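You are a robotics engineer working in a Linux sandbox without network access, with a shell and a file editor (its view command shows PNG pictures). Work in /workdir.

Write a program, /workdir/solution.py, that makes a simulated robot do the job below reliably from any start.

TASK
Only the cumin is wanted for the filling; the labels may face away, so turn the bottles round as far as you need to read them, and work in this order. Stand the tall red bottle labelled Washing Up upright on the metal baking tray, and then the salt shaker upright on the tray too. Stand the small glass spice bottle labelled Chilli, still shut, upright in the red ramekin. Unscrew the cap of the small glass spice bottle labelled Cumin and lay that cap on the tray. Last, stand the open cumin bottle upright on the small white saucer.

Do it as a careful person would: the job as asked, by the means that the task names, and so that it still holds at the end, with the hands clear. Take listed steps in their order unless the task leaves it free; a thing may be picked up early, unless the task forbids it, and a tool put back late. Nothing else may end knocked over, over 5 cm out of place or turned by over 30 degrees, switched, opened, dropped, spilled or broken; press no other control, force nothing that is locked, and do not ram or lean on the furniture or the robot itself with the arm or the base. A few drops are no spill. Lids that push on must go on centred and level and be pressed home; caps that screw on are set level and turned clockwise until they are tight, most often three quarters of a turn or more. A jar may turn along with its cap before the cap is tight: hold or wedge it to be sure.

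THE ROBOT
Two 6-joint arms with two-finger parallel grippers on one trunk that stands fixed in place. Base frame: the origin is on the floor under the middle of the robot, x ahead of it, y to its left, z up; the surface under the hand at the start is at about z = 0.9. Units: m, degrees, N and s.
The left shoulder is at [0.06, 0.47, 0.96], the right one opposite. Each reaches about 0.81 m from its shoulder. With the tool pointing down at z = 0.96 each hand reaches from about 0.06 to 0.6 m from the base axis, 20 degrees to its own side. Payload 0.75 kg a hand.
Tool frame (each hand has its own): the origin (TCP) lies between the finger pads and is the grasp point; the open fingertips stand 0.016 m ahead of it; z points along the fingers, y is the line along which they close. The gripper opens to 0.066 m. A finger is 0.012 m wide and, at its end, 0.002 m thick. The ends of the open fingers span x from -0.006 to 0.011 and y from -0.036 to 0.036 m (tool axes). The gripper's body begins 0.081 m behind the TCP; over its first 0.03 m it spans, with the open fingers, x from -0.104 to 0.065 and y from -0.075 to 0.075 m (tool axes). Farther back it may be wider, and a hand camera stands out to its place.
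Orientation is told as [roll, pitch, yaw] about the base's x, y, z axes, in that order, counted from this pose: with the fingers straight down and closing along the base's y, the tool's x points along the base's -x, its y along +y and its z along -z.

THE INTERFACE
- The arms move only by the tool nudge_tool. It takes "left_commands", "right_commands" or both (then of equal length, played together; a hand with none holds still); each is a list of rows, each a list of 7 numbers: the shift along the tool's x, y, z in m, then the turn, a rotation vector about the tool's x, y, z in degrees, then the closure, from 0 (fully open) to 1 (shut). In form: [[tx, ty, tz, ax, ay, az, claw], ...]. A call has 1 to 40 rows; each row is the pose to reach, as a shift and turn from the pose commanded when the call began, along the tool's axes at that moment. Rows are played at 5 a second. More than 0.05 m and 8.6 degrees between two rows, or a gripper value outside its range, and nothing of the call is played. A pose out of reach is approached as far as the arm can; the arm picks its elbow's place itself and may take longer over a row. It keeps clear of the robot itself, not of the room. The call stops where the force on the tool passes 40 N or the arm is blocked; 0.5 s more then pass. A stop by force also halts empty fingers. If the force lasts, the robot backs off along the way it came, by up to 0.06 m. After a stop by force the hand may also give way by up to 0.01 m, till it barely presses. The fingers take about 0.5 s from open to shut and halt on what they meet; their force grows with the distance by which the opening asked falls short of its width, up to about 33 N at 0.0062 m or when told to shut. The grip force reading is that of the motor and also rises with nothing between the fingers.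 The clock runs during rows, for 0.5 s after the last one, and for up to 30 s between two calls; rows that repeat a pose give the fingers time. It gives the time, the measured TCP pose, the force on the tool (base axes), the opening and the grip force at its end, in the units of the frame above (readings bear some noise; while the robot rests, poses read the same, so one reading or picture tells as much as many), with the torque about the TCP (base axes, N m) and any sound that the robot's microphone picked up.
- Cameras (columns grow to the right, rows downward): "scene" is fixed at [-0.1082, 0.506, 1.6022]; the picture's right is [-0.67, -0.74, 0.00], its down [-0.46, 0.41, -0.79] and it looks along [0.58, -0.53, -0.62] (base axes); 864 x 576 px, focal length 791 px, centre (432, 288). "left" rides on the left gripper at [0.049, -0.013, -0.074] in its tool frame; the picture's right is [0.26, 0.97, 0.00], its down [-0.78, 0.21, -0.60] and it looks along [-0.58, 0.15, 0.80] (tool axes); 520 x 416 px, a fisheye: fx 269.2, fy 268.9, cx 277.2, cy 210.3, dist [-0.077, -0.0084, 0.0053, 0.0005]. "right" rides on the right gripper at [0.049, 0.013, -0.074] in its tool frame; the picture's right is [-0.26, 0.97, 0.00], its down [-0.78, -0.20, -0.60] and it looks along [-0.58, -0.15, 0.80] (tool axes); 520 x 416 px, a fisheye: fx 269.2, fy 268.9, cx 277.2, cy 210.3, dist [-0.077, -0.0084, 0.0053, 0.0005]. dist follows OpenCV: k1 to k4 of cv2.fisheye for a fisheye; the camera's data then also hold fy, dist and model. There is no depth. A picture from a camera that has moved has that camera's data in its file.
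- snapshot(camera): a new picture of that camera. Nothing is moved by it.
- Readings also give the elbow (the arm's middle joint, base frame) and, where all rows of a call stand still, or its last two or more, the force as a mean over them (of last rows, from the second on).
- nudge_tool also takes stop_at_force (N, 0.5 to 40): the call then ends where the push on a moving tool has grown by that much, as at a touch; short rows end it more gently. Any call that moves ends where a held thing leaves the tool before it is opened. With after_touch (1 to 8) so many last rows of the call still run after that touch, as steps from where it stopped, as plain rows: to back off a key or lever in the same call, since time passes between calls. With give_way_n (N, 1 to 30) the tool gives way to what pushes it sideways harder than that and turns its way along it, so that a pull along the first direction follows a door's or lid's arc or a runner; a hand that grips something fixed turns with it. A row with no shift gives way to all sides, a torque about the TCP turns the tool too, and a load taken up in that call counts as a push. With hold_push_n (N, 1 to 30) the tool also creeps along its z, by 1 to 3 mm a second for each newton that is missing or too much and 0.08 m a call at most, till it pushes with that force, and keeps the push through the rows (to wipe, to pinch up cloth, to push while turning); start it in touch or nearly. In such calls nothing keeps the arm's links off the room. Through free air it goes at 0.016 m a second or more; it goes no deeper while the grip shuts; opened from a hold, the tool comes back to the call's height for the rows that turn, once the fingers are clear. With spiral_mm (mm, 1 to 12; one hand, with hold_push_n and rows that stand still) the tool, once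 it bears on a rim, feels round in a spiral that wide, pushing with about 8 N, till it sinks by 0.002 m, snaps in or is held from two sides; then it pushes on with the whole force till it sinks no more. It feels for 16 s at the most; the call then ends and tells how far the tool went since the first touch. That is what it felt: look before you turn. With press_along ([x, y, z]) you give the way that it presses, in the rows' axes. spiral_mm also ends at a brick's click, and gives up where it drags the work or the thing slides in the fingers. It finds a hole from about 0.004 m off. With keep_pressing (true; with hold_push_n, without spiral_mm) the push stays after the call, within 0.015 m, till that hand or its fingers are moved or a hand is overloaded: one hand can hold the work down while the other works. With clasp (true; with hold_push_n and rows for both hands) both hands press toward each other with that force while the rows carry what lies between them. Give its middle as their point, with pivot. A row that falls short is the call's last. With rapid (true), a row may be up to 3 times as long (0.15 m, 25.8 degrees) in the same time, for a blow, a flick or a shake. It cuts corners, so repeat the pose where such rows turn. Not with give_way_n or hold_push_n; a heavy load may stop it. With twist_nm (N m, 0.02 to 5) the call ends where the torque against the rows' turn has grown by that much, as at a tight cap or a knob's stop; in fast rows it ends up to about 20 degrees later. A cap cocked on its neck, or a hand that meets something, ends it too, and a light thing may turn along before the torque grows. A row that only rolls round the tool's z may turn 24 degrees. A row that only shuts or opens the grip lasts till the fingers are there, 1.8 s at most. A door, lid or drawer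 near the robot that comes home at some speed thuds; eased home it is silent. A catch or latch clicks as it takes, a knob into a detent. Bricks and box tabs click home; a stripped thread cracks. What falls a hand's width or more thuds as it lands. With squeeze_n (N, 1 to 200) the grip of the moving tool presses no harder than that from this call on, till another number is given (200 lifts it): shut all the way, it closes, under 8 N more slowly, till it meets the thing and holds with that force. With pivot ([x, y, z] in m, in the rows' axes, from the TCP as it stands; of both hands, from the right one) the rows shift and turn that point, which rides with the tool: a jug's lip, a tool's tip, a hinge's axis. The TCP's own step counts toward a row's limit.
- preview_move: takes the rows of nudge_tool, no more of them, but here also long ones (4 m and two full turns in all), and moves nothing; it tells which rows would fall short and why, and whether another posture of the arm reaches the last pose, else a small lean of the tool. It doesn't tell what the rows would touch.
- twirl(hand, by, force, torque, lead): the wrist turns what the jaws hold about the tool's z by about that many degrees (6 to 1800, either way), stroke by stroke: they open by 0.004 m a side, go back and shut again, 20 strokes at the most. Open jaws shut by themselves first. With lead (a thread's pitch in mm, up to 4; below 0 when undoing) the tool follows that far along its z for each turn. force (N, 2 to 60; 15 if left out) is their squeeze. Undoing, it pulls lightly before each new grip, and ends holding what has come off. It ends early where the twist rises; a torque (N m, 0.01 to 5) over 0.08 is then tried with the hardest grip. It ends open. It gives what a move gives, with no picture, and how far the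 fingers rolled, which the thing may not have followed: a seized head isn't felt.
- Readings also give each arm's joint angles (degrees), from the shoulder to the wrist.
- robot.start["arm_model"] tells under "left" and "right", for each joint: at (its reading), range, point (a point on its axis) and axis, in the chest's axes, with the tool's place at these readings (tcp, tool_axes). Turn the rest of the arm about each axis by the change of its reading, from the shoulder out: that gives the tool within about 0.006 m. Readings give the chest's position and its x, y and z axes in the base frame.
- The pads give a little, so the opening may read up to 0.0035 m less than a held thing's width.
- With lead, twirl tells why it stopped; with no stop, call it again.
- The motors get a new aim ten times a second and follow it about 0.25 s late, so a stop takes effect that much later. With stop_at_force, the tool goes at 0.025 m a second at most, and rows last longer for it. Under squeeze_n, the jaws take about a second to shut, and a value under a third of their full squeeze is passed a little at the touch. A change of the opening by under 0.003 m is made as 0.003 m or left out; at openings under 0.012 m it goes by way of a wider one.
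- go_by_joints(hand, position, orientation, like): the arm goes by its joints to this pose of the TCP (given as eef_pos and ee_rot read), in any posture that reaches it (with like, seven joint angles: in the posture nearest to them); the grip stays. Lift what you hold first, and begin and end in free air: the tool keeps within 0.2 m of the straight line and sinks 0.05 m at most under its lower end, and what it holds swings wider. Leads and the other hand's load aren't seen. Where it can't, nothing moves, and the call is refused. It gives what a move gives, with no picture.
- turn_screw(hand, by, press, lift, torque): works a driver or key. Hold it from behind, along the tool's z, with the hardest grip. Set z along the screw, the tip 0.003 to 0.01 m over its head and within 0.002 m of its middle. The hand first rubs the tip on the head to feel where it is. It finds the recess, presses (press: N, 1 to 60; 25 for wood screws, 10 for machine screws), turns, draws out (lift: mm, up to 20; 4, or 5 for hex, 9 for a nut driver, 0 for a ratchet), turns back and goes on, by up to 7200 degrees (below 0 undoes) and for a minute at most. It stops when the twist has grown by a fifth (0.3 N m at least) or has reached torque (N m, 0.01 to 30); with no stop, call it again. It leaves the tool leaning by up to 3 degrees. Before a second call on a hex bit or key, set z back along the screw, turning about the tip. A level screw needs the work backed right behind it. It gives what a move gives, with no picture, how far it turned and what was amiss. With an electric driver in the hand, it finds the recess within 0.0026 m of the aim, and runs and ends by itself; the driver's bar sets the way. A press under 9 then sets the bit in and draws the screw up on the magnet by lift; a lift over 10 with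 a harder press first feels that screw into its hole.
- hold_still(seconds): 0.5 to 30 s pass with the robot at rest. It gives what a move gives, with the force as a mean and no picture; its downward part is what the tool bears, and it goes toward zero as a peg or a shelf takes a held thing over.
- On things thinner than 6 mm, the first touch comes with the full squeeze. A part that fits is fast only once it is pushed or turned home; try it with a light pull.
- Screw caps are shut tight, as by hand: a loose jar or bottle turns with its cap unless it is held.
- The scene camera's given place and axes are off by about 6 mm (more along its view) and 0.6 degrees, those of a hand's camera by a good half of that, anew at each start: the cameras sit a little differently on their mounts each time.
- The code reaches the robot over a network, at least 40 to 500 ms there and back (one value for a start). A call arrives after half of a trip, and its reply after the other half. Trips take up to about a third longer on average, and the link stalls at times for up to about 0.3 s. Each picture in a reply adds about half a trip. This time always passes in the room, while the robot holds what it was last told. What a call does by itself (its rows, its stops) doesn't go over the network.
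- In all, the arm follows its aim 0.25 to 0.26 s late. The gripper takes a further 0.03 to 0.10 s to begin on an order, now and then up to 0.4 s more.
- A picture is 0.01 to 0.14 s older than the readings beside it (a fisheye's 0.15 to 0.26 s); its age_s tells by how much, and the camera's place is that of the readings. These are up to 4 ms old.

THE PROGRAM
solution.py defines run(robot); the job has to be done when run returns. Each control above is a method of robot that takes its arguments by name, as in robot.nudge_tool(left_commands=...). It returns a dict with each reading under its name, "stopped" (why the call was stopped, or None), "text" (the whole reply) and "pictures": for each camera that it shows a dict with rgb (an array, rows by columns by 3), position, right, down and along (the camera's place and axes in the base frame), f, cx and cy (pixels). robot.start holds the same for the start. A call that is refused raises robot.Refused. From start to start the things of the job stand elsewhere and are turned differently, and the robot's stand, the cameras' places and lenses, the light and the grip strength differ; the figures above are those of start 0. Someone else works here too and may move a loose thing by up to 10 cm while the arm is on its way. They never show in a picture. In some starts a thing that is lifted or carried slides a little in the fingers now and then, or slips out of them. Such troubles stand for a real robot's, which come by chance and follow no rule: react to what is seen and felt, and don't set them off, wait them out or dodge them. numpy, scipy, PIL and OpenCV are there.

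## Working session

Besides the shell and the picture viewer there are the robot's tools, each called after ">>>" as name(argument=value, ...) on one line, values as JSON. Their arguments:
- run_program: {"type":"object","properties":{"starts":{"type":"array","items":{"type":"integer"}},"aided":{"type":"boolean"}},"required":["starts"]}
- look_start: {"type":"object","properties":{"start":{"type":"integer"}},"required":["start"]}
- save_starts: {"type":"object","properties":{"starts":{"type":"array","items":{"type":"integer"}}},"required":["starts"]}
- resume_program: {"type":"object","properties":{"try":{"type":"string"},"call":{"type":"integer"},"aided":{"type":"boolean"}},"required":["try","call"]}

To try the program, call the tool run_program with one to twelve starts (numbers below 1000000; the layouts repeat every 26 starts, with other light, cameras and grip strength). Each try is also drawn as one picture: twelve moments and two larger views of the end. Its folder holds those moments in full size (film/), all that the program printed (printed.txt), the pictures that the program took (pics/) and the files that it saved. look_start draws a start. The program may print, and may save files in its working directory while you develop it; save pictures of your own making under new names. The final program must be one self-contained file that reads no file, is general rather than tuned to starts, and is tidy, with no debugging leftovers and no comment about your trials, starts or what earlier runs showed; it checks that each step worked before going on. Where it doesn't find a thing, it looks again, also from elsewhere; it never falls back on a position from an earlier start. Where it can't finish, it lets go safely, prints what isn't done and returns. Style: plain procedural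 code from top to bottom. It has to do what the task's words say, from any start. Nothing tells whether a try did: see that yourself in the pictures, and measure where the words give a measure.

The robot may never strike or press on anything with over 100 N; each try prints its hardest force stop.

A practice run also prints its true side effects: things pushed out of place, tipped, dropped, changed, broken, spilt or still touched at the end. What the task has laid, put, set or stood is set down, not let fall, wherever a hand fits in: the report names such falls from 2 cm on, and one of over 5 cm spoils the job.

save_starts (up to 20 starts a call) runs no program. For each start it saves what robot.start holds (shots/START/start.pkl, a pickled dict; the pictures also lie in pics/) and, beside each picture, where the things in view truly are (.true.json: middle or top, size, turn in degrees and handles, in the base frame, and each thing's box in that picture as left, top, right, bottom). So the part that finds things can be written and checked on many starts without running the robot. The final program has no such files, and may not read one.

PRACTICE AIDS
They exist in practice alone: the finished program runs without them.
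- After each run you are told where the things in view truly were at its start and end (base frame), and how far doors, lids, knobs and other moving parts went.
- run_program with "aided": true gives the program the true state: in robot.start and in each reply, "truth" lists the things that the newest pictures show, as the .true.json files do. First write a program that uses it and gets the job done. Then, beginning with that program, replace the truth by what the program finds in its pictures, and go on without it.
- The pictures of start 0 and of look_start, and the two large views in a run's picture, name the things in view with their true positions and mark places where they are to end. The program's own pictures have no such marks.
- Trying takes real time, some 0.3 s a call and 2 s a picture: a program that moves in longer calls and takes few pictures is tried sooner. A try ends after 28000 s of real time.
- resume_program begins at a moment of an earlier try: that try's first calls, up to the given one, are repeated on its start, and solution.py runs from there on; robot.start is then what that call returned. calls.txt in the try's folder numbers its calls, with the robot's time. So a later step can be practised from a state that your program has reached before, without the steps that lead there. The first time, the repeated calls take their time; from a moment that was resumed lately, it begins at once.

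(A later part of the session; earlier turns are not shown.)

>>> run_program(starts=[2,3,1,9])

```text
start 2: the program crashed; ended at 39 s after 22 calls; force stops 0; side effects: none; picture: runs/006_start2/film.png
truly, at the start (base frame, m): washing-up liquid middle [0.371, 0.367, 1.012], turned 177.0 degrees; baking tray middle [0.66, 0.23, 0.909], turned -90.0 degrees; salt shaker middle [0.38, 0.21, 0.944], turned 90.0 degrees; spice jar middle [0.319, 0.042, 0.95], turned 153.0 degrees; ramekin middle [0.58, -0.05, 0.923], turned -90.0 degrees; spice jar middle [0.448, 0.154, 0.95], turned -72.0 degrees; saucer middle [0.43, -0.11, 0.91], turned -90.0 degrees; lid middle [0.448, 0.154, 0.994], turned -72.0 degrees; lid middle [0.319, 0.042, 0.994], turned 153.0 degrees; dough scrap middle [0.602, -0.595, 0.904]; dough round middle [0.624, -0.554, 0.906]; round dough cutter middle [0.652, -0.482, 0.925], turned -83.0 degrees; dough round middle [0.634, -0.614, 0.905]; top left chest drawer middle [0.498, 0.175, 0.78], slid to 0.0 (shut 0.0, open 0.475)
truly, at the end (base frame, m): washing-up liquid middle [0.371, 0.367, 1.012], turned 177.0 degrees; baking tray middle [0.66, 0.23, 0.909], turned -90.0 degrees; salt shaker middle [0.38, 0.21, 0.944], turned 90.0 degrees; spice jar middle [0.319, 0.042, 0.95], turned 153.0 degrees; ramekin middle [0.58, -0.05, 0.923], turned -90.0 degrees; spice jar middle [0.448, 0.154, 0.95], turned -72.0 degrees; saucer middle [0.43, -0.11, 0.91], turned -90.0 degrees; dough scrap middle [0.602, -0.595, 0.904]; dough round middle [0.634, -0.614, 0.905]; dough round middle [0.624, -0.554, 0.906]; round dough cutter middle [0.652, -0.482, 0.925], turned -83.0 degrees
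truly, parts that move: top left chest drawer slides from 0 (shut) to 475 (open) mm: 0 at the start, 0 to 0 on the way, 0 at the end
 left [0.305 0.287 1.19 ] err mm [-2.   1.7  0.5] dq [ 0.1 -0.8  0.8  0.  -0.6  0.1] [-11.2, 7.1, -14.4] 1.2 
 left [0.35 0.4  1.24] err mm [ 2.7  0.6 -5.6] dq [ 0.8  0.5  0.4 -0.7 -0.1  0.2] [9.5, -2.6, 13.5] 3.2 
gbj left [0.35 0.4  1.25] err mm [-0.3  0.9 -4.6] dq [ 0.2 -0.2  1.   0.  -0.3 -0. ] [-7.6, 3.5, -14.4] 4.0 
 right [ 0.301 -0.47   1.19 ] err mm [-2.9  0.   0.6] dq [ 0.  -0.3  0.1 -0.   0.2 -0.1] [-9.1, 0.3, -13.3] 5.3 
 right [ 0.35 -0.4   1.24] err mm [-0.2  1.4 -6. ] dq [ 0.4  0.4  0.5 -0.2  0.4  0.3] [5.3, -0.8, 1.9] 7.3 
gbj right [ 0.35 -0.4   1.25] err mm [-0.7  0.2 -4.1] dq [ 0.1 -0.1  0.8 -0.1 -0.1  0.1] [-8.3, -1.4, -14.0] 8.1 
 left [-0.1   0.8   1.25] err mm [ 4.   1.5 -5.7] dq [-0.9 -0.   0.9  0.5 -0.1 -0.6] [4.2, -10.4, -16.1] 13.9 
 right [ 0.38 -0.68  1.19] err mm [ 3.7  2.4 -8.8] dq [ 0.6 -0.   2.1  0.1 -1.3  0.7] [-15.5, 11.9, -16.7] 17.3 
 right [ 0.38 -0.68  1.19] err mm [ 2.  -0.1 -6.2] dq [ 0.2  0.4  0.8 -0.  -0.4 -0.4] [2.9, -1.6, 4.7] 20.3 
 right [ 0.38 -0.68  1.19] err mm [ 1.1  0.1 -5.1] dq [-0.   0.4  0.6  0.3 -0.1 -0.3] [-6.9, 4.0, -5.6] 23.2 
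 right [ 0.38 -0.68  1.19] err mm [ 1.4 -0.8 -3.9] dq [ 0.1  0.6  0.1 -0.   0.  -0.4] [-3.8, 2.5, -2.8] 26.1 
 right [ 0.38 -0.68  1.19] err mm [ 1.5 -0.9 -5.2] dq [-0.   0.7  0.2 -0.   0.   0.2] [-10.1, 6.2, -10.6] 32.7 
 right [ 0.38 -0.68  1.19] err mm [ 1.8 -1.2 -4.4] dq [ 0.1  0.8 -0.1 -0.1  0.1  0.3] [8.0, -5.4, 10.6] 35.6 
 right [ 0.38 -0.68  1.19] err mm [ 1.9 -1.5 -5.9] dq [ 0.1  0.8  0.2 -0.1  0.   0.2] [-11.4, 6.9, -12.6] 38.6 
Traceback (most recent call last):
  File "solution.py", line 77, in run
    move(robot,h,[0.3,-0.8,1.3],tool_axes(-70,5,0),hold=4);snap(robot,'scene')
    ~~~~^^^^^^^^^^^^^^^^^^^^^^^^^^^^^^^^^^^^^^^^^^^^^^^^^^
  File "solution.py", line 53, in move
    r=robot.nudge_tool(**{h+'_commands':rows},**kw)
Refused: the rows must be a list of 1 to 40 entries

start 3: the program crashed; ended at 42 s after 22 calls; force stops 0; side effects: none; picture: runs/006_start3/film.png
truly, at the start (base frame, m): washing-up liquid middle [0.433, 0.401, 1.012], turned -7.0 degrees; baking tray middle [0.66, 0.23, 0.909], turned -90.0 degrees; salt shaker middle [0.38, 0.21, 0.944], turned 90.0 degrees; spice jar middle [0.317, 0.015, 0.95], turned 174.0 degrees; ramekin middle [0.58, -0.05, 0.923], turned -90.0 degrees; spice jar middle [0.429, 0.063, 0.95], turned 166.0 degrees; saucer middle [0.43, -0.11, 0.91], turned -90.0 degrees; lid middle [0.317, 0.015, 0.994], turned 174.0 degrees; lid middle [0.429, 0.063, 0.994], turned 166.0 degrees; dough scrap middle [0.602, -0.595, 0.904]; top left chest drawer middle [0.498, 0.175, 0.78], slid to 0.0 (shut 0.0, open 0.475); dough round middle [0.624, -0.554, 0.906]; round dough cutter middle [0.652, -0.482, 0.925], turned -83.0 degrees; dough round middle [0.634, -0.614, 0.905]
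truly, at the end (base frame, m): washing-up liquid middle [0.433, 0.401, 1.012], turned -7.0 degrees; baking tray middle [0.66, 0.23, 0.909], turned -90.0 degrees; salt shaker middle [0.38, 0.21, 0.944], turned 90.0 degrees; spice jar middle [0.317, 0.015, 0.95], turned 174.0 degrees; ramekin middle [0.58, -0.05, 0.923], turned -90.0 degrees; spice jar middle [0.429, 0.063, 0.95], turned 166.0 degrees; saucer middle [0.43, -0.11, 0.91], turned -90.0 degrees; dough scrap middle [0.602, -0.595, 0.904]; dough round middle [0.634, -0.614, 0.905]; dough round middle [0.624, -0.554, 0.906]; round dough cutter middle [0.652, -0.482, 0.925], turned -83.0 degrees
truly, parts that move: top left chest drawer slides from 0 (shut) to 475 (open) mm: 0 at the start, 0 to 0 on the way, 0 at the end
 left [0.29  0.204 1.19 ] err mm [-1.6  1.5  0.4] dq [ 0.  -0.6  0.7 -0.  -0.3 -0. ] [-11.7, 13.0, -16.1] 1.4 
 left [0.35 0.4  1.24] err mm [ 0.4  0.1 -3.8] dq [ 0.5  0.3  0.3 -0.6  0.2 -0.1] [8.8, -4.9, 13.5] 4.0 
gbj left [0.35 0.4  1.25] err mm [-0.5  0.7 -3.8] dq [ 0.1 -0.2  0.9  0.  -0.4 -0.1] [-7.8, 3.7, -15.0] 5.0 
 right [ 0.3  -0.47  1.19] err mm [-0.9  0.8 -0.2] dq [ 0.2 -0.1  0.2 -0.  -0.   0. ] [-11.3, -1.5, -15.1] 6.2 
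 right [ 0.35 -0.4   1.24] err mm [ 2.5  2.7 -8.6] dq [ 0.7  0.9  0.5 -0.5  0.3  0.5] [4.1, -0.3, -2.5] 8.4 
gbj right [ 0.35 -0.4   1.25] err mm [-0.9  0.4 -5. ] dq [ 0.  -0.1  0.9 -0.  -0.1  0.1] [-9.7, -1.3, -16.9] 9.4 
 left [-0.1   0.8   1.25] err mm [ 2.4 -2.3 -5.5] dq [-0.2 -0.5  1.4 -0.1 -0.1  0.2] [5.8, -6.9, -10.6] 15.4 
 right [ 0.38 -0.68  1.19] err mm [ 0.5 -0.1 -4.4] dq [-0.   0.3  0.5  0.1  0.   0.1] [-17.8, 12.2, -20.3] 18.9 
 right [ 0.38 -0.68  1.19] err mm [ 0.5 -0.9 -4.3] dq [ 0.1  0.5  0.3 -0.2  0.  -0.4] [-12.9, 7.4, -12.2] 22.1 
 right [ 0.38 -0.68  1.19] err mm [ 0.8 -1.  -4.4] dq [ 0.1  0.5  0.3 -0.1 -0.1 -0.2] [-8.3, 4.6, -7.0] 25.4 
 right [ 0.38 -0.68  1.19] err mm [ 0.9 -0.8 -4.4] dq [ 0.1  0.5  0.2 -0.1  0.  -0.1] [-3.4, 0.1, -1.7] 28.6 
 right [ 0.38 -0.68  1.19] err mm [ 0.8 -0.4 -3.9] dq [ 0.1  0.6  0.  -0.1  0.3  0.4] [-17.9, 11.7, -20.0] 35.4 
 right [ 0.38 -0.68  1.19] err mm [ 2.6 -0.4 -4.2] dq [0.1 0.7 0.  0.1 0.  0.3] [7.1, -3.5, 10.5] 38.6 
 right [ 0.38 -0.68  1.19] err mm [ 2.2 -1.3 -4.5] dq [ 0.1  0.7  0.  -0.  -0.1  0.4] [-3.1, 2.1, -2.8] 41.9 
Traceback (most recent call last):
  File "solution.py", line 77, in run
    move(robot,h,[0.3,-0.8,1.3],tool_axes(-70,5,0),hold=4);snap(robot,'scene')
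    ~~~~^^^^^^^^^^^^^^^^^^^^^^^^^^^^^^^^^^^^^^^^^^^^^^^^^^
  File "solution.py", line 53, in move
    r=robot.nudge_tool(**{h+'_commands':rows},**kw)
Refused: the rows must be a list of 1 to 40 entries

start 1: the program crashed; ended at 40 s after 22 calls; force stops 0; side effects: none; picture: runs/006_start1/film.png
truly, at the start (base frame, m): washing-up liquid middle [0.44, 0.339, 1.012], turned -53.0 degrees; baking tray middle [0.66, 0.23, 0.909], turned -90.0 degrees; salt shaker middle [0.38, 0.21, 0.944], turned 90.0 degrees; spice jar middle [0.351, 0.145, 0.95], turned 93.0 degrees; ramekin middle [0.58, -0.05, 0.923], turned -90.0 degrees; spice jar middle [0.471, 0.181, 0.95], turned 41.0 degrees; saucer middle [0.43, -0.11, 0.91], turned -90.0 degrees; dough scrap middle [0.602, -0.595, 0.904]; dough round middle [0.624, -0.554, 0.906]; round dough cutter middle [0.652, -0.482, 0.925], turned -83.0 degrees; dough round middle [0.634, -0.614, 0.905]
truly, at the end (base frame, m): washing-up liquid middle [0.44, 0.339, 1.012], turned -53.0 degrees; baking tray middle [0.66, 0.23, 0.909], turned -90.0 degrees; salt shaker middle [0.38, 0.21, 0.944], turned 90.0 degrees; spice jar middle [0.351, 0.145, 0.95], turned 93.0 degrees; ramekin middle [0.58, -0.05, 0.923], turned -90.0 degrees; spice jar middle [0.471, 0.181, 0.95], turned 41.0 degrees; saucer middle [0.43, -0.11, 0.91], turned -90.0 degrees; dough scrap middle [0.602, -0.595, 0.904]; dough round middle [0.634, -0.614, 0.905]; dough round middle [0.624, -0.554, 0.906]; round dough cutter middle [0.652, -0.482, 0.925], turned -83.0 degrees
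 left [0.195 0.703 1.19 ] err mm [ 0.2 -2.7  0.8] dq [-0.4 -0.4  0.3  0.2  0.1 -0.2] [-6.6, -10.7, -15.7] 1.4 
 left [0.35 0.4  1.24] err mm [ 3.3 -3.8 -6.9] dq [-1.5  1.1  0.1  1.6  0.3 -0.8] [11.6, -1.3, 13.4] 4.8 
gbj left [0.35 0.4  1.25] err mm [ 0.  -0.7 -5.4] dq [-0.3  0.1  0.9  0.3 -0.2 -0.1] [-8.5, 0.5, -14.9] 5.6 
 right [ 0.301 -0.47   1.19 ] err mm [-1.7 -0.2 -0.4] dq [ 0.  -0.4  0.3 -0.  -0.1  0. ] [-8.6, -0.7, -12.9] 6.8 
 right [ 0.35 -0.4   1.24] err mm [ 1.3  1.  -7.6] dq [ 0.1  0.5  0.7 -0.   0.2  0.1] [3.4, 2.0, -1.3] 8.8 
gbj right [ 0.35 -0.4   1.25] err mm [-1.   0.3 -5.1] dq [ 0.1 -0.3  1.2 -0.  -0.5  0.2] [-7.6, -0.4, -13.5] 9.7 
 left [-0.1   0.8   1.25] err mm [ 1.1 -0.2 -4. ] dq [-0.3  0.2  0.3  0.2  0.4 -0.1] [6.4, -10.7, -16.2] 15.5 
 right [ 0.38 -0.68  1.19] err mm [ 1.7  2.  -5. ] dq [ 0.4  0.2  0.9 -0.  -0.3  0.4] [-16.2, 10.0, -17.0] 18.9 
 right [ 0.38 -0.68  1.19] err mm [ 1.2 -0.5 -5.4] dq [ 0.1  0.4  0.6 -0.  -0.2 -0.2] [2.2, -1.7, 5.4] 21.8 
 right [ 0.38 -0.68  1.19] err mm [ 0.7 -0.6 -5.1] dq [-0.   0.4  0.5 -0.  -0.1 -0.5] [0.3, -0.6, 2.1] 24.7 
 right [ 0.38 -0.68  1.19] err mm [ 0.9 -0.8 -4.5] dq [-0.1  0.6  0.2  0.3  0.1 -0.3] [-11.5, 9.7, -13.5] 27.6 
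 right [ 0.38 -0.68  1.19] err mm [ 0.8 -1.4 -4.9] dq [-0.   0.6  0.2 -0.1  0.  -0. ] [-10.1, 6.1, -12.1] 34.3 
 right [ 0.38 -0.68  1.19] err mm [ 1.2 -1.6 -4.8] dq [-0.   0.6  0.2 -0.1 -0.1  0.3] [0.5, -0.4, 2.6] 37.1 
 right [ 0.38 -0.68  1.19] err mm [ 1.3 -1.3 -4.9] dq [-0.   0.7  0.2  0.1  0.   0.3] [-4.8, 3.5, -5.6] 40.0 
Traceback (most recent call last):
  File "solution.py", line 77, in run
    move(robot,h,[0.3,-0.8,1.3],tool_axes(-70,5,0),hold=4);snap(robot,'scene')
    ~~~~^^^^^^^^^^^^^^^^^^^^^^^^^^^^^^^^^^^^^^^^^^^^^^^^^^
  File "solution.py", line 53, in move
    r=robot.nudge_tool(**{h+'_commands':rows},**kw)
Refused: the rows must be a list of 1 to 40 entries

start 9: the program crashed; ended at 44 s after 22 calls; force stops 0; side effects: none; picture: runs/006_start9/film.png
truly, at the start (base frame, m): washing-up liquid middle [0.353, 0.325, 1.012], turned 82.0 degrees; baking tray middle [0.66, 0.23, 0.909], turned -90.0 degrees; salt shaker middle [0.38, 0.21, 0.944], turned 90.0 degrees; spice jar middle [0.404, 0.067, 0.95], turned 23.0 degrees; ramekin middle [0.58, -0.05, 0.923], turned -90.0 degrees; spice jar middle [0.467, 0.182, 0.95], turned -27.0 degrees; saucer middle [0.43, -0.11, 0.91], turned -90.0 degrees; lid middle [0.467, 0.182, 0.994], turned -27.0 degrees; lid middle [0.404, 0.067, 0.994], turned 23.0 degrees; dough scrap middle [0.602, -0.595, 0.904]; dough round middle [0.624, -0.554, 0.906]; top left chest drawer middle [0.498, 0.175, 0.78], slid to 0.0 (shut 0.0, open 0.475); round dough cutter middle [0.652, -0.482, 0.925], turned -83.0 degrees; dough round middle [0.634, -0.614, 0.905]
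truly, at the end (base frame, m): washing-up liquid middle [0.353, 0.325, 1.012], turned 82.0 degrees; baking tray middle [0.66, 0.23, 0.909], turned -90.0 degrees; salt shaker middle [0.38, 0.21, 0.944], turned 90.0 degrees; spice jar middle [0.404, 0.067, 0.95], turned 23.0 degrees; ramekin middle [0.58, -0.05, 0.923], turned -90.0 degrees; spice jar middle [0.467, 0.182, 0.95], turned -27.0 degrees; saucer middle [0.43, -0.11, 0.91], turned -90.0 degrees; dough scrap middle [0.602, -0.595, 0.904]; dough round middle [0.634, -0.614, 0.905]; dough round middle [0.624, -0.554, 0.906]; round dough cutter middle [0.652, -0.482, 0.925], turned -83.0 degrees
truly, parts that move: top left chest drawer slides from 0 (shut) to 475 (open) mm: 0 at the start, 0 to 0 on the way, 0 at the end
 left [0.321 0.308 1.19 ] err mm [-2.7  1.9  0.8] dq [-0.  -0.9  0.8  0.1 -0.4  0.1] [-12.3, 6.2, -15.4] 1.5 
 left [0.35 0.4  1.24] err mm [ 1.4 -0.3 -2. ] dq [ 0.1  0.6 -0.4 -0.1  0.5 -0.1] [9.1, -4.1, 11.7] 3.7 
gbj left [0.35 0.4  1.25] err mm [-0.6  0.3 -3.8] dq [-0.  -0.1  0.8  0.1 -0.2 -0.1] [-8.7, 2.5, -14.4] 4.7 
 right [ 0.301 -0.47   1.19 ] err mm [-1.3  0.6  0.9] dq [ 0.2 -0.1 -0.2 -0.   0.3  0. ] [-9.9, -1.4, -13.5] 6.0 
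 right [ 0.35 -0.4   1.24] err mm [ 3.7  0.3 -6.3] dq [ 0.   1.1 -0.1 -0.2  0.6  0.2] [2.2, -0.3, -4.2] 8.2 
gbj right [ 0.35 -0.4   1.25] err mm [ 0.3  0.2 -5.3] dq [-0.1  0.1  0.9  0.1 -0.2 -0.2] [-8.0, 1.0, -14.3] 9.2 
 left [-0.1   0.8   1.25] err mm [ 0.5 -0.5 -3.7] dq [-0.1  0.2  0.3  0.1  0.3  0.1] [2.6, -3.3, -0.6] 15.2 
 right [ 0.38 -0.68  1.19] err mm [-0.1  1.3 -4.9] dq [ 0.2 -0.1  1.2 -0.1 -0.3  0.2] [-15.2, 11.5, -17.8] 18.8 
 right [ 0.38 -0.68  1.19] err mm [ 0.3  0.4 -4.8] dq [-0.   0.3  0.6  0.1  0.  -0.1] [-14.0, 10.6, -13.9] 22.1 
 right [ 0.38 -0.68  1.19] err mm [ 1.  -0.6 -4.3] dq [-0.   0.7  0.   0.1  0.3 -0.4] [-6.9, 4.2, -6.2] 25.5 
 right [ 0.38 -0.68  1.19] err mm [ 1.1 -0.6 -4.4] dq [-0.   0.7  0.   0.1  0.3 -0.2] [-0.6, 1.1, 0.1] 28.9 
 right [ 0.38 -0.68  1.19] err mm [ 2.1 -1.1 -6.4] dq [-0.   0.8  0.3  0.1 -0.2  0.3] [-7.8, 6.4, -10.7] 35.9 
 right [ 0.38 -0.68  1.19] err mm [ 1.8 -1.5 -5.6] dq [-0.   0.8  0.1 -0.1  0.   0.2] [4.3, -3.4, 8.0] 39.4 
 right [ 0.38 -0.68  1.19] err mm [ 1.8 -1.5 -5.6] dq [-0.   0.8  0.1 -0.1  0.   0.4] [-5.9, 3.2, -4.4] 42.7 
Traceback (most recent call last):
  File "solution.py", line 77, in run
    move(robot,h,[0.3,-0.8,1.3],tool_axes(-70,5,0),hold=4);snap(robot,'scene')
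    ~~~~^^^^^^^^^^^^^^^^^^^^^^^^^^^^^^^^^^^^^^^^^^^^^^^^^^
  File "solution.py", line 53, in move
    r=robot.nudge_tool(**{h+'_commands':rows},**kw)
Refused: the rows must be a list of 1 to 40 entries
```

```bash
cd /workdir; ls; ls dev tmp runs; cat dev/kin.py; cat dev/exp2.py; cat dev/exp3.py
```

```text
dev
pics
runs
shots
solution.py
start0
tmp
dev:
exp1.py
exp2.py
exp3.py
kin.py

runs:
003_start0
004_start3
004_start9
005_start1
005_start3
005_start9
006_start1
006_start2
006_start3
006_start9

tmp:
a.png
b.png
c.png
cam.py
edge.py
fitarm.py
fitarm2.py
fitarm3.py
fric.py
mont.py
plot.py
sfm.py
import numpy as np
from scipy.spatial.transform import Rotation as Rot
R_DOWN = np.diag([-1.0, 1.0, -1.0])
UPPER, FORE, HAND, CRANK = 0.3059, 0.300, 0.1997, np.arctan2(0.06, 0.3)
SHOULDER = dict(left=np.array([0.06, 0.47, 0.96]), right=np.array([0.06, -0.47, 0.96]))
SIGN = dict(left=np.array([-1, 1, 1, -1, 1, -1]), right=np.ones(6))
FLANGE = np.array([[0, 0, 1.0], [0, 1, 0], [-1, 0, 0]])
def rx(a): c, s = np.cos(a), np.sin(a); return np.array([[1, 0, 0], [0, c, -s], [0, s, c]])
def ry(a): c, s = np.cos(a), np.sin(a); return np.array([[c, 0, s], [0, 1, 0], [-s, 0, c]])
def rz(a): c, s = np.cos(a), np.sin(a); return np.array([[c, -s, 0], [s, c, 0], [0, 0, 1]])
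def rot_of(rpy):
    return Rot.from_euler('xyz', rpy, degrees=True).as_matrix() @ R_DOWN
def rpy_of(R):
    return Rot.from_matrix(R @ R_DOWN).as_euler('xyz', degrees=True)
def tool_axes(heading, pitch, roll=0.0):
    return rz(np.radians(heading)) @ ry(np.radians(pitch)) @ rx(np.radians(roll)) @ FLANGE
def joints(r, h): return np.radians(np.array(r[h + '_joint angles'])[[0, 1, 3, 4, 5, 6]]) * SIGN[h]
def fk(h, q, full=False):
    B = rz(q[0]); e = SHOULDER[h] + B @ ry(q[1] + CRANK)[:, 2] * UPPER
    F = B @ ry(q[1] + q[2] - np.pi / 2); w = e + F[:, 0] * FORE
    G = F @ rx(q[3]); R = G @ ry(q[4]) @ rx(q[5]) @ FLANGE
    p = w + R[:, 2] * HAND
    if full: return p, R, np.array([SHOULDER[h], SHOULDER[h], e, w, w, w]), np.array([B[:, 2], B[:, 1], B[:, 1], F[:, 0], G[:, 1], R[:, 2]])
    return p, R
def ik(h, p, R):
    w = p - R[:, 2] * HAND - SHOULDER[h]; d = np.linalg.norm(w)
    if not 0.1 < d < UPPER + FORE: return None
    q1 = np.arctan2(w[1], w[0])
    a = np.arctan2(np.hypot(w[0], w[1]), w[2]) - np.arccos((UPPER**2 + d * d - FORE**2) / (2 * UPPER * d))
    q3 = np.pi - np.arccos((UPPER**2 + FORE**2 - d * d) / (2 * UPPER * FORE)) + CRANK
    M = (rz(q1) @ ry(a - CRANK + q3 - np.pi / 2)).T @ R @ FLANGE.T
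    q4 = np.arctan(-M[1, 0] / M[2, 0]) if abs(M[2, 0]) > 1e-9 else 0.0
    M = rx(q4).T @ M
    return np.array([q1, a - CRANK, q3, q4, np.arctan2(-M[2, 0], M[0, 0]), np.arctan2(-M[1, 2], M[1, 1])])
import pickle
LOG=[];MOV=[]
S={}
def pose(r,h): return np.array(r[h+'_eef_pos']), rot_of(r[h+'_ee_rot'])
def note(h,r,qc,tag=''):
    S['r']=r
    MOV.append(dict(h=h,qc=qc,q=joints(r,h),r={k:v for k,v in r.items() if k not in('pictures','truth')},tag=tag))
    p,R=fk(h,qc)
    print(tag,h,np.round(p,3),'err mm',np.round((pose(r,h)[0]-p)*1000,1),'dq',np.round(np.degrees(joints(r,h)-qc),1),r[h+'_ft_force'],r['time'],r['stopped'] or '')
def move(robot,h,p,R,claw=0,hold=2,tag='',**kw):
    q0=S['cmd'][h];q1=ik(h,np.array(p),R)
    if q1 is None or q1[4]>np.radians(124): print('no ik',p); return False
    p0,R0=fk(h,q0)
    for n in range(1,38):
        P=[fk(h,q0+(q1-q0)*i/n) for i in range(n+1)]
        if all(np.linalg.norm(a[0]-b[0])<.035 and Rot.from_matrix(a[1].T@b[1]).magnitude()<.13 for a,b in zip(P,P[1:])): break
    rows=[list(R0.T@(a-p0))+list(Rot.from_matrix(R0.T@B).as_rotvec(degrees=True))+[claw] for a,B in P[1:]]
    rows+= [rows[-1]]*hold
    r=robot.nudge_tool(**{h+'_commands':rows},**kw)
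    S['cmd'][h]=q1;note(h,r,q1,tag)
    return True
def snap(robot,h):
    s=robot.snapshot(camera=h)
    LOG.append(dict(cam=h,pic=s['pictures'][h],r={k:v for k,v in S['r'].items() if k!='pictures'},truth=s.get('truth'),qc=S['cmd'].get(h)))
def radial(h,x,y): return np.degrees(np.arctan2(y-SHOULDER[h][1],x-0.06))
def run(robot):
    S['r']=robot.start
    S['cmd']={h:ik(h,*pose(robot.start,h)) for h in('left','right')}
    for h,sg in (('left',1),('right',-1)):
        p,R=fk(h,S['cmd'][h]); move(robot,h,[p[0],p[1],1.19],R)
        x,y=0.35,sg*0.4
        R=tool_axes(radial(h,x,y),60)
        move(robot,h,[x,y,1.24],R)
        r=robot.go_by_joints(hand=h,position=[x,y,1.25],orientation=list(rpy_of(R)))
        S['cmd'][h]=ik(h,np.array([x,y,1.25]),R);note(h,r,S['cmd'][h],'gbj')
    for h,sg in (('left',1),('right',-1)):
        for (x,y,z,pitch,dh,roll) in [(0.33,0.25,1.25,70,0,0),(0.38,0.15,1.25,60,0,0),(0.38,0.15,1.25,60,30,0),(0.38,0.15,1.25,60,-30,0),(0.33,0.15,1.17,90,0,0),(0.33,0.15,1.17,90,0,80),(0.33,0.15,1.17,90,0,-80),
            (0.36,0.08,1.06,90,0,0),(0.36,0.08,1.06,90,50*sg,0),(0.33,0.08,1.07,60,0,0),(0.30,0.08,1.07,45,0,0),(0.30,0.08,1.07,30,0,0),(0.30,0.08,1.07,30,20,0),(0.30,0.08,1.07,30,-20,0),(0.30,0.08,1.09,20,0,0),(0.45,0.05,1.08,35,0,0),(0.52,0.02,1.08,30,0,0),(0.52,0.02,1.14,30,0,150),(0.40,0.1,1.14,40,0,150),(0.40,0.1,1.2,60,0,0)]:
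            y*=sg
            if move(robot,h,[x,y,z],tool_axes(radial(h,x,y)+dh,pitch,roll),hold=3):
                note(h,robot.hold_still(seconds=0.7),S['cmd'][h],'  ..')
                snap(robot,h)
        if h=='right':
            p=np.array([0.45,0.0,1.08]);R=tool_axes(radial(h,*p[:2]),35);move(robot,h,p,R)
            for ax in (np.array([0,0,1.]),np.r_[R[:2,2]/np.linalg.norm(R[:2,2]),0],R[:,1]):
                for s in [1]*4+[-1]*6:
                    p=p+ax*s*0.003; move(robot,h,p,tool_axes(radial(h,*p[:2]),35),hold=1,tag='step')
            for i in range(3): note(h,robot.hold_still(seconds=2),S['cmd'][h],'  wait')
        move(robot,h,[0.3,sg*0.3,1.25],tool_axes(radial(h,0.3,sg*0.3),60))
        move(robot,h,[0.3,sg*0.6,1.25],tool_axes(radial(h,0.3,sg*0.6),60))
        snap(robot,'scene')
    pickle.dump(dict(log=LOG,mov=MOV,start={k:v for k,v in robot.start.items()}),open('log.pkl','wb'))
import pickle
LOG=[];MOV=[]
S={}
def pose(r,h): return np.array(r[h+'_eef_pos']), rot_of(r[h+'_ee_rot'])
def note(h,r,qc,tag=''):
    S['r']=r
    MOV.append(dict(h=h,qc=qc,q=joints(r,h),r={k:v for k,v in r.items() if k not in('pictures','truth')},tag=tag))
    p,R=fk(h,qc)
    print(tag,h,np.round(p,3),'err mm',np.round((pose(r,h)[0]-p)*1000,1),'dq',np.round(np.degrees(joints(r,h)-qc),1),r[h+'_ft_force'],r['time'],r['stopped'] or '')
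def move(robot,h,p,R,claw=0,hold=2,tag='',**kw):
    q0=S['cmd'][h];q1=ik(h,np.array(p),R)
    if q1 is None or q1[4]>np.radians(124): print('no ik',p); return False
    p0,R0=fk(h,q0)
    for n in range(1,38):
        P=[fk(h,q0+(q1-q0)*i/n) for i in range(n+1)]
        if all(np.linalg.norm(a[0]-b[0])<.035 and Rot.from_matrix(a[1].T@b[1]).magnitude()<.13 for a,b in zip(P,P[1:])): break
    rows=[list(R0.T@(a-p0))+list(Rot.from_matrix(R0.T@B).as_rotvec(degrees=True))+[claw] for a,B in P[1:]]
    rows+= [rows[-1]]*hold
    r=robot.nudge_tool(**{h+'_commands':rows},**kw)
    S['cmd'][h]=q1;note(h,r,q1,tag)
    return True
def snap(robot,h):
    s=robot.snapshot(camera=h)
    LOG.append(dict(cam=h,pic=s['pictures'][h],r={k:v for k,v in S['r'].items() if k!='pictures'},truth=s.get('truth'),qc=S['cmd'].get(h)))
def radial(h,x,y): return np.degrees(np.arctan2(y-SHOULDER[h][1],x-0.06))
def run(robot):
    S['r']=robot.start
    S['cmd']={h:ik(h,*pose(robot.start,h)) for h in('left','right')}
    for h,sg in (('left',1),('right',-1)):
        p,R=fk(h,S['cmd'][h]); move(robot,h,[p[0],p[1],1.19],R)
        x,y=0.35,sg*0.4
        R=tool_axes(radial(h,x,y),60)
        move(robot,h,[x,y,1.24],R)
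        r=robot.go_by_joints(hand=h,position=[x,y,1.25],orientation=list(rpy_of(R)))
        S['cmd'][h]=ik(h,np.array([x,y,1.25]),R);note(h,r,S['cmd'][h],'gbj')

    move(robot,'left',[-0.1,0.8,1.25],tool_axes(radial('left',-0.1,0.8),60))
    h='right'
    x,y=0.38,-0.68
    for roll in (0,45,90,135,-45,-90,-135):
        move(robot,h,[x,y,1.19],tool_axes(90,90,roll+90),hold=4)
        snap(robot,'scene')
    move(robot,h,[0.3,-0.8,1.3],tool_axes(-70,5,0),hold=4);snap(robot,'scene')
    for h,sg in (('left',1),('right',-1)):
        x,y=0.42,sg*0.3
        for claw in (0,0.25,0.5,0.75,1,0):
            move(robot,h,[x,y,1.3],tool_axes(radial(h,x,y),10,0),claw=claw,hold=5)
            snap(robot,h)
    pickle.dump(dict(log=LOG,mov=MOV,start={k:v for k,v in robot.start.items()}),open('log.pkl','wb'))
```

```bash
cd /workdir; cat tmp/edge.py; cat tmp/mont.py; cat tmp/cam.py; cat tmp/fitarm.py
```

```text
import sys; sys.path.insert(0,'/workdir/tmp'); sys.path.insert(0,'/workdir/dev')
import numpy as np, cv2, pickle
from scipy.spatial.transform import Rotation as Rot
from scipy.optimize import least_squares
from sfm import rays, camR
def proj(c,X):
    if c.get('model')=='fisheye':
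        r=np.hypot(X[...,0],X[...,1]);th=np.arctan2(r,X[...,2]);k=c['dist']
        s=th*(1+k[0]*th**2+k[1]*th**4+k[2]*th**6+k[3]*th**8)/np.maximum(r,1e-9)
        return np.stack([c['cx']+c['f']*X[...,0]*s,c['cy']+c['fy']*X[...,1]*s],-1)
    return np.stack([c['cx']+c['f']*X[...,0]/X[...,2],c['cy']+c['f']*X[...,1]/X[...,2]],-1)
A=np.linspace(0,2*np.pi,64,endpoint=False)
def rings(pr): return np.concatenate([np.c_[r*np.cos(A),r*np.sin(A),0*A+z] for z,r in pr])
def rrect(a,b,r,z):
    return np.c_[np.sign(np.cos(A+1e-6))*(a-r)+r*np.cos(A),np.sign(np.sin(A+1e-6))*(b-r)+r*np.sin(A),0*A+z]
def maps(rgb):
    f=cv2.GaussianBlur(rgb.astype(np.float32),(0,0),0.7);R,G,B=f[...,0],f[...,1],f[...,2]
    return dict(red=R-np.maximum(G,B)-0.3*np.maximum(G-B,0),yellow=np.minimum(R,G)-B,white=f.min(2),light=f.max(2))
def outline(P,eye,n):
    d=P-eye;w=d.mean(0);w/=np.linalg.norm(w);u=np.cross(w,[.3,.5,.1]);u/=np.linalg.norm(u);v=np.cross(w,u)
    q=np.c_[d@u,d@v]/np.maximum(d@w,1e-3)[:,None]
    i=cv2.convexHull(q.astype(np.float32),returnPoints=False)[:,0];i=np.r_[i,i[0]]
    e=d[i]/np.linalg.norm(d[i],axis=1,keepdims=True)
    s=np.r_[0,np.cumsum(np.linalg.norm(np.diff(e,axis=0),axis=1))]
    t=(np.arange(n)+.5)/n*s[-1]
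    f=lambda t:np.stack([np.interp(t,s,P[i,k],period=s[-1]) for k in range(3)],1)
    return f(t),f(t+s[-1]/150),f(t-s[-1]/150)
def measure(c,M,R,p,P,n,W,mask,thr=25):
    X,Xa,Xb=outline(P,p,n)
    uv=proj(c,(X-p)@R);T=proj(c,(Xa-p)@R)-proj(c,(Xb-p)@R);N=np.c_[T[:,1],-T[:,0]];N/=np.linalg.norm(N,axis=1,keepdims=True)+1e-9
    t=np.arange(-W-3,W+3.01,.5)
    S=(uv[:,None]+N[:,None]*t[None,:,None]).astype(np.float32)
    v=cv2.remap(M,S[...,0],S[...,1],cv2.INTER_LINEAR)
    ok=cv2.remap(mask,S[...,0],S[...,1],cv2.INTER_NEAREST,borderValue=0)>0
    g=(v[:,:-6]-v[:,6:])*(ok[:,:-6]&ok[:,6:]);tt=t[3:-3]
    k=np.argmax(g[:,1:-1]*np.exp(-.5*(tt[1:-1]/(W+1))**2),1)+1;I=np.arange(n)
    a,b,cc=g[I,k-1],g[I,k],g[I,k+1]
    off=tt[k]+.5*np.clip(.5*(a-cc)/np.minimum(a-2*b+cc,-1e-6),-1,1)
    good=(b>thr)&(a>0)&(cc>0)&(b>=a)&(b>=cc)&(((X-p)@R)[:,2]>0)
    return X[good],(uv+N*off[:,None])[good],N[good]
def models(truth):
    out=[]
    for t in truth:
        o=np.r_[t['centre'][:2],0.9]
        if t['name']=='lid': out.append(('lid',rings([(.085,.0195),(.102,.0195),(.103,.0185)])+o,40))
        if t['name']=='saucer': out.append(('white',rings([(.0195,.0745),(.018,.0745)])+o,60))
        if t['name']=='ramekin': out.append(('red',rings([(.002,.041),(.038,.043),(.04,.0445),(.045,.0445)])+o,50))
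        if t['name']=='baking tray': out.append(('white',np.r_[rrect(.135,.195,.025,.0175),rrect(.135,.195,.025,.015)]+o,120))
        if t['name']=='washing-up liquid': out.append(('white',rings([(.195,.0135),(.211,.0135),(.224,.007)])+o,20))
    return out
def fitcam(c,mods,mask,draw=False):
    M=maps(c['rgb']);R0=camR(c);p0=np.array(c['position']);x=np.zeros(7)
    for W in (14,10,6,4,3,2,2):
        R=R0@Rot.from_rotvec(x[:3]).as_matrix();p=p0+x[3:6]
        E=[]
        for col,P,n in mods:
            if ((P.mean(0)-p)@R)[2]<0.02: continue
            if col=='lid':
                e=[measure(c,M[k],R,p,P,n,W,mask) for k in('red','yellow')];E.append(max(e,key=lambda a:len(a[0])))
            else: E.append(measure(c,M[col],R,p,P,n,W,mask))
        if not E: return None
        X,U,N=[np.concatenate([e[i] for e in E]) for i in range(3)]
        if len(X)<20: return None
        def f(x):
            R=R0@Rot.from_rotvec(x[:3]).as_matrix()
            return np.r_[((proj(c,(X-p0-x[3:6])@R)-U)*N).sum(1)+x[6],x[:3]/.06*.5,x[3:6]/(.01 if W<6 else .002)*.5,x[6]/.3]
        s=least_squares(f,x,loss='cauchy',f_scale=max(.7,W/4));x=s.x
    res=f(x)[:len(X)]
    cov=np.linalg.inv(s.jac.T@s.jac)
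    out=dict(R=R0@Rot.from_rotvec(x[:3]).as_matrix(),p=p0+x[3:6],n=int((abs(res)<1).sum()),N=len(X),sd=np.sqrt(np.diag(cov)),bias=x[6],E=(X[abs(res)<1.5],U[abs(res)<1.5],N[abs(res)<1.5]))
    if draw:
        im=cv2.resize(c['rgb'][...,::-1].copy(),None,fx=1.5,fy=1.5)
        for col,P,n in mods:
            cv2.polylines(im,[np.int32((proj(c,(outline(P,out['p'],80)[0]-out['p'])@out['R'])+.5)*1.5*16-8)],True,(0,255,0),1,cv2.LINE_AA,4)
        out['im']=im
    return out
def fmask(log,h):
    m=np.max([cv2.GaussianBlur(e['pic']['rgb'].max(2),(0,0),1) for e in log if e['cam']==h],0)
    return cv2.erode((m>110).astype(np.uint8),np.ones((7,7),np.uint8))
if __name__=='__main__':
    from kin import *; from mont import mont
    D=pickle.load(open(sys.argv[1],'rb'));mods=models(D['start']['truth']);ims=[]
    masks={h:fmask(D['log'],h) for h in('left','right')}
    for i,e in enumerate(D['log']):
        if e['cam']=='scene': continue
        c=e['pic'];o=fitcam(c,mods,masks[e['cam']],True)
        if o is None or o['n']<70: continue
        h=e['cam'];Rt=rot_of(e['r'][h+'_ee_rot']);pt=np.array(e['r'][h+'_eef_pos'])
        dR=o['R']@camR(c).T; tcp=o['p']+dR@(pt-c['position'])
        print(i,h,o['n'],o['N'],'rot(tool)',np.round(Rt.T@Rot.from_matrix(dR).as_rotvec(degrees=True),1),'tcp(base)',np.round((tcp-pt)*1e3,1),'sd',np.round(np.degrees(o['sd'][:3].max()),2),np.round(o['sd'][3:6].max()*1e3,1),'b %.1f'%o['bias'],e['r'][h+'_joint angles'])
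        ims.append(o['im'])
    mont(ims[::2][:6],'/workdir/tmp/a.png',3,0.85)
import sys, cv2, numpy as np
def mont(paths, out, cols, scale=1.0, labels=None):
    ims=[]
    for i,p in enumerate(paths):
        im=cv2.imread(p) if isinstance(p,str) else p.copy()
        if scale!=1: im=cv2.resize(im,None,fx=scale,fy=scale,interpolation=cv2.INTER_AREA if scale<1 else cv2.INTER_CUBIC)
        l=labels[i] if labels else (p[-28:] if isinstance(p,str) else str(i))
        cv2.putText(im,str(l),(3,14),0,0.45,(0,0,0),3);cv2.putText(im,str(l),(3,14),0,0.45,(0,255,255),1)
        ims.append(im)
    h=max(i.shape[0] for i in ims);w=max(i.shape[1] for i in ims)
    rows=(len(ims)+cols-1)//cols
    M=np.zeros((rows*h,cols*w,3),np.uint8)
    for k,im in enumerate(ims):
        M[k//cols*h:k//cols*h+im.shape[0],k%cols*w:k%cols*w+im.shape[1]]=im
    cv2.imwrite(out,M)
if __name__=='__main__':
    mont(sys.argv[4:],sys.argv[1],int(sys.argv[2]),float(sys.argv[3]))
import numpy as np, cv2, json, pickle
def project(c,P):
    P=np.atleast_2d(P)-np.array(c['position'])
    X=np.stack([P@np.array(c['right']),P@np.array(c['down']),P@np.array(c['along'])],-1)
    if c.get('model')=='fisheye':
        r=np.hypot(X[:,0],X[:,1]);th=np.arctan2(r,X[:,2]);k=c['dist']
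        td=th*(1+k[0]*th**2+k[1]*th**4+k[2]*th**6+k[3]*th**8)
        s=td/np.maximum(r,1e-9)
        return np.stack([c['cx']+c['f']*X[:,0]*s,c['cy']+c['fy']*X[:,1]*s],-1)
    return np.stack([c['cx']+c['f']*X[:,0]/X[:,2],c['cy']+c['f']*X[:,1]/X[:,2]],-1)
def corners(t):
    s=np.array(t['size'])/2;a=np.radians(t['yaw']);R=np.array([[np.cos(a),-np.sin(a),0],[np.sin(a),np.cos(a),0],[0,0,1]])
    return np.array(t['centre'])+np.array([[i,j,k] for i in(-1,1) for j in(-1,1) for k in(-1,1)])*s@R.T
import sys; sys.path.insert(0,'/workdir/tmp'); sys.path.insert(0,'/workdir/dev')
from edge import *; from kin import *
def grav(h,q):
    p,R,P,A=fk(h,q,True)
    e,w=P[2],P[3]
    m=[(0.8,(P[0]+e)/2+(e-P[0])*.15,1),(0.75,(e+w)/2,2),(0.75,w+R[:,2]*.095-R[:,0]*.02,5)]
    return np.array([sum(mm*np.cross(c-P[j],[0,0,-9.81])@A[j] for mm,c,k in m if k>=j) for j in range(6)])
if __name__=='__main__':
  for run in sys.argv[1:]:
    D=pickle.load(open(run+'/log.pkl','rb'))
    T={}
    for t in D['start']['truth']+[t for e in D['log'] for t in e['truth']]: T[(t['name'],tuple(np.round(t['centre'],2)))]=t
    mods=models(T.values())
    out=[]
    for h in('left','right'):
        mask=fmask(D['log'],h);V=[]
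        for i,e in enumerate(D['log']):
            if e['cam']!=h: continue
            o=fitcam(e['pic'],mods,mask)
            if o is None or o['n']<70 or o['n']<.8*o['N']: continue
            V.append((i,e,o))
        out.append((h,V))
    pickle.dump(out,open(run+'/fits.pkl','wb'))
```

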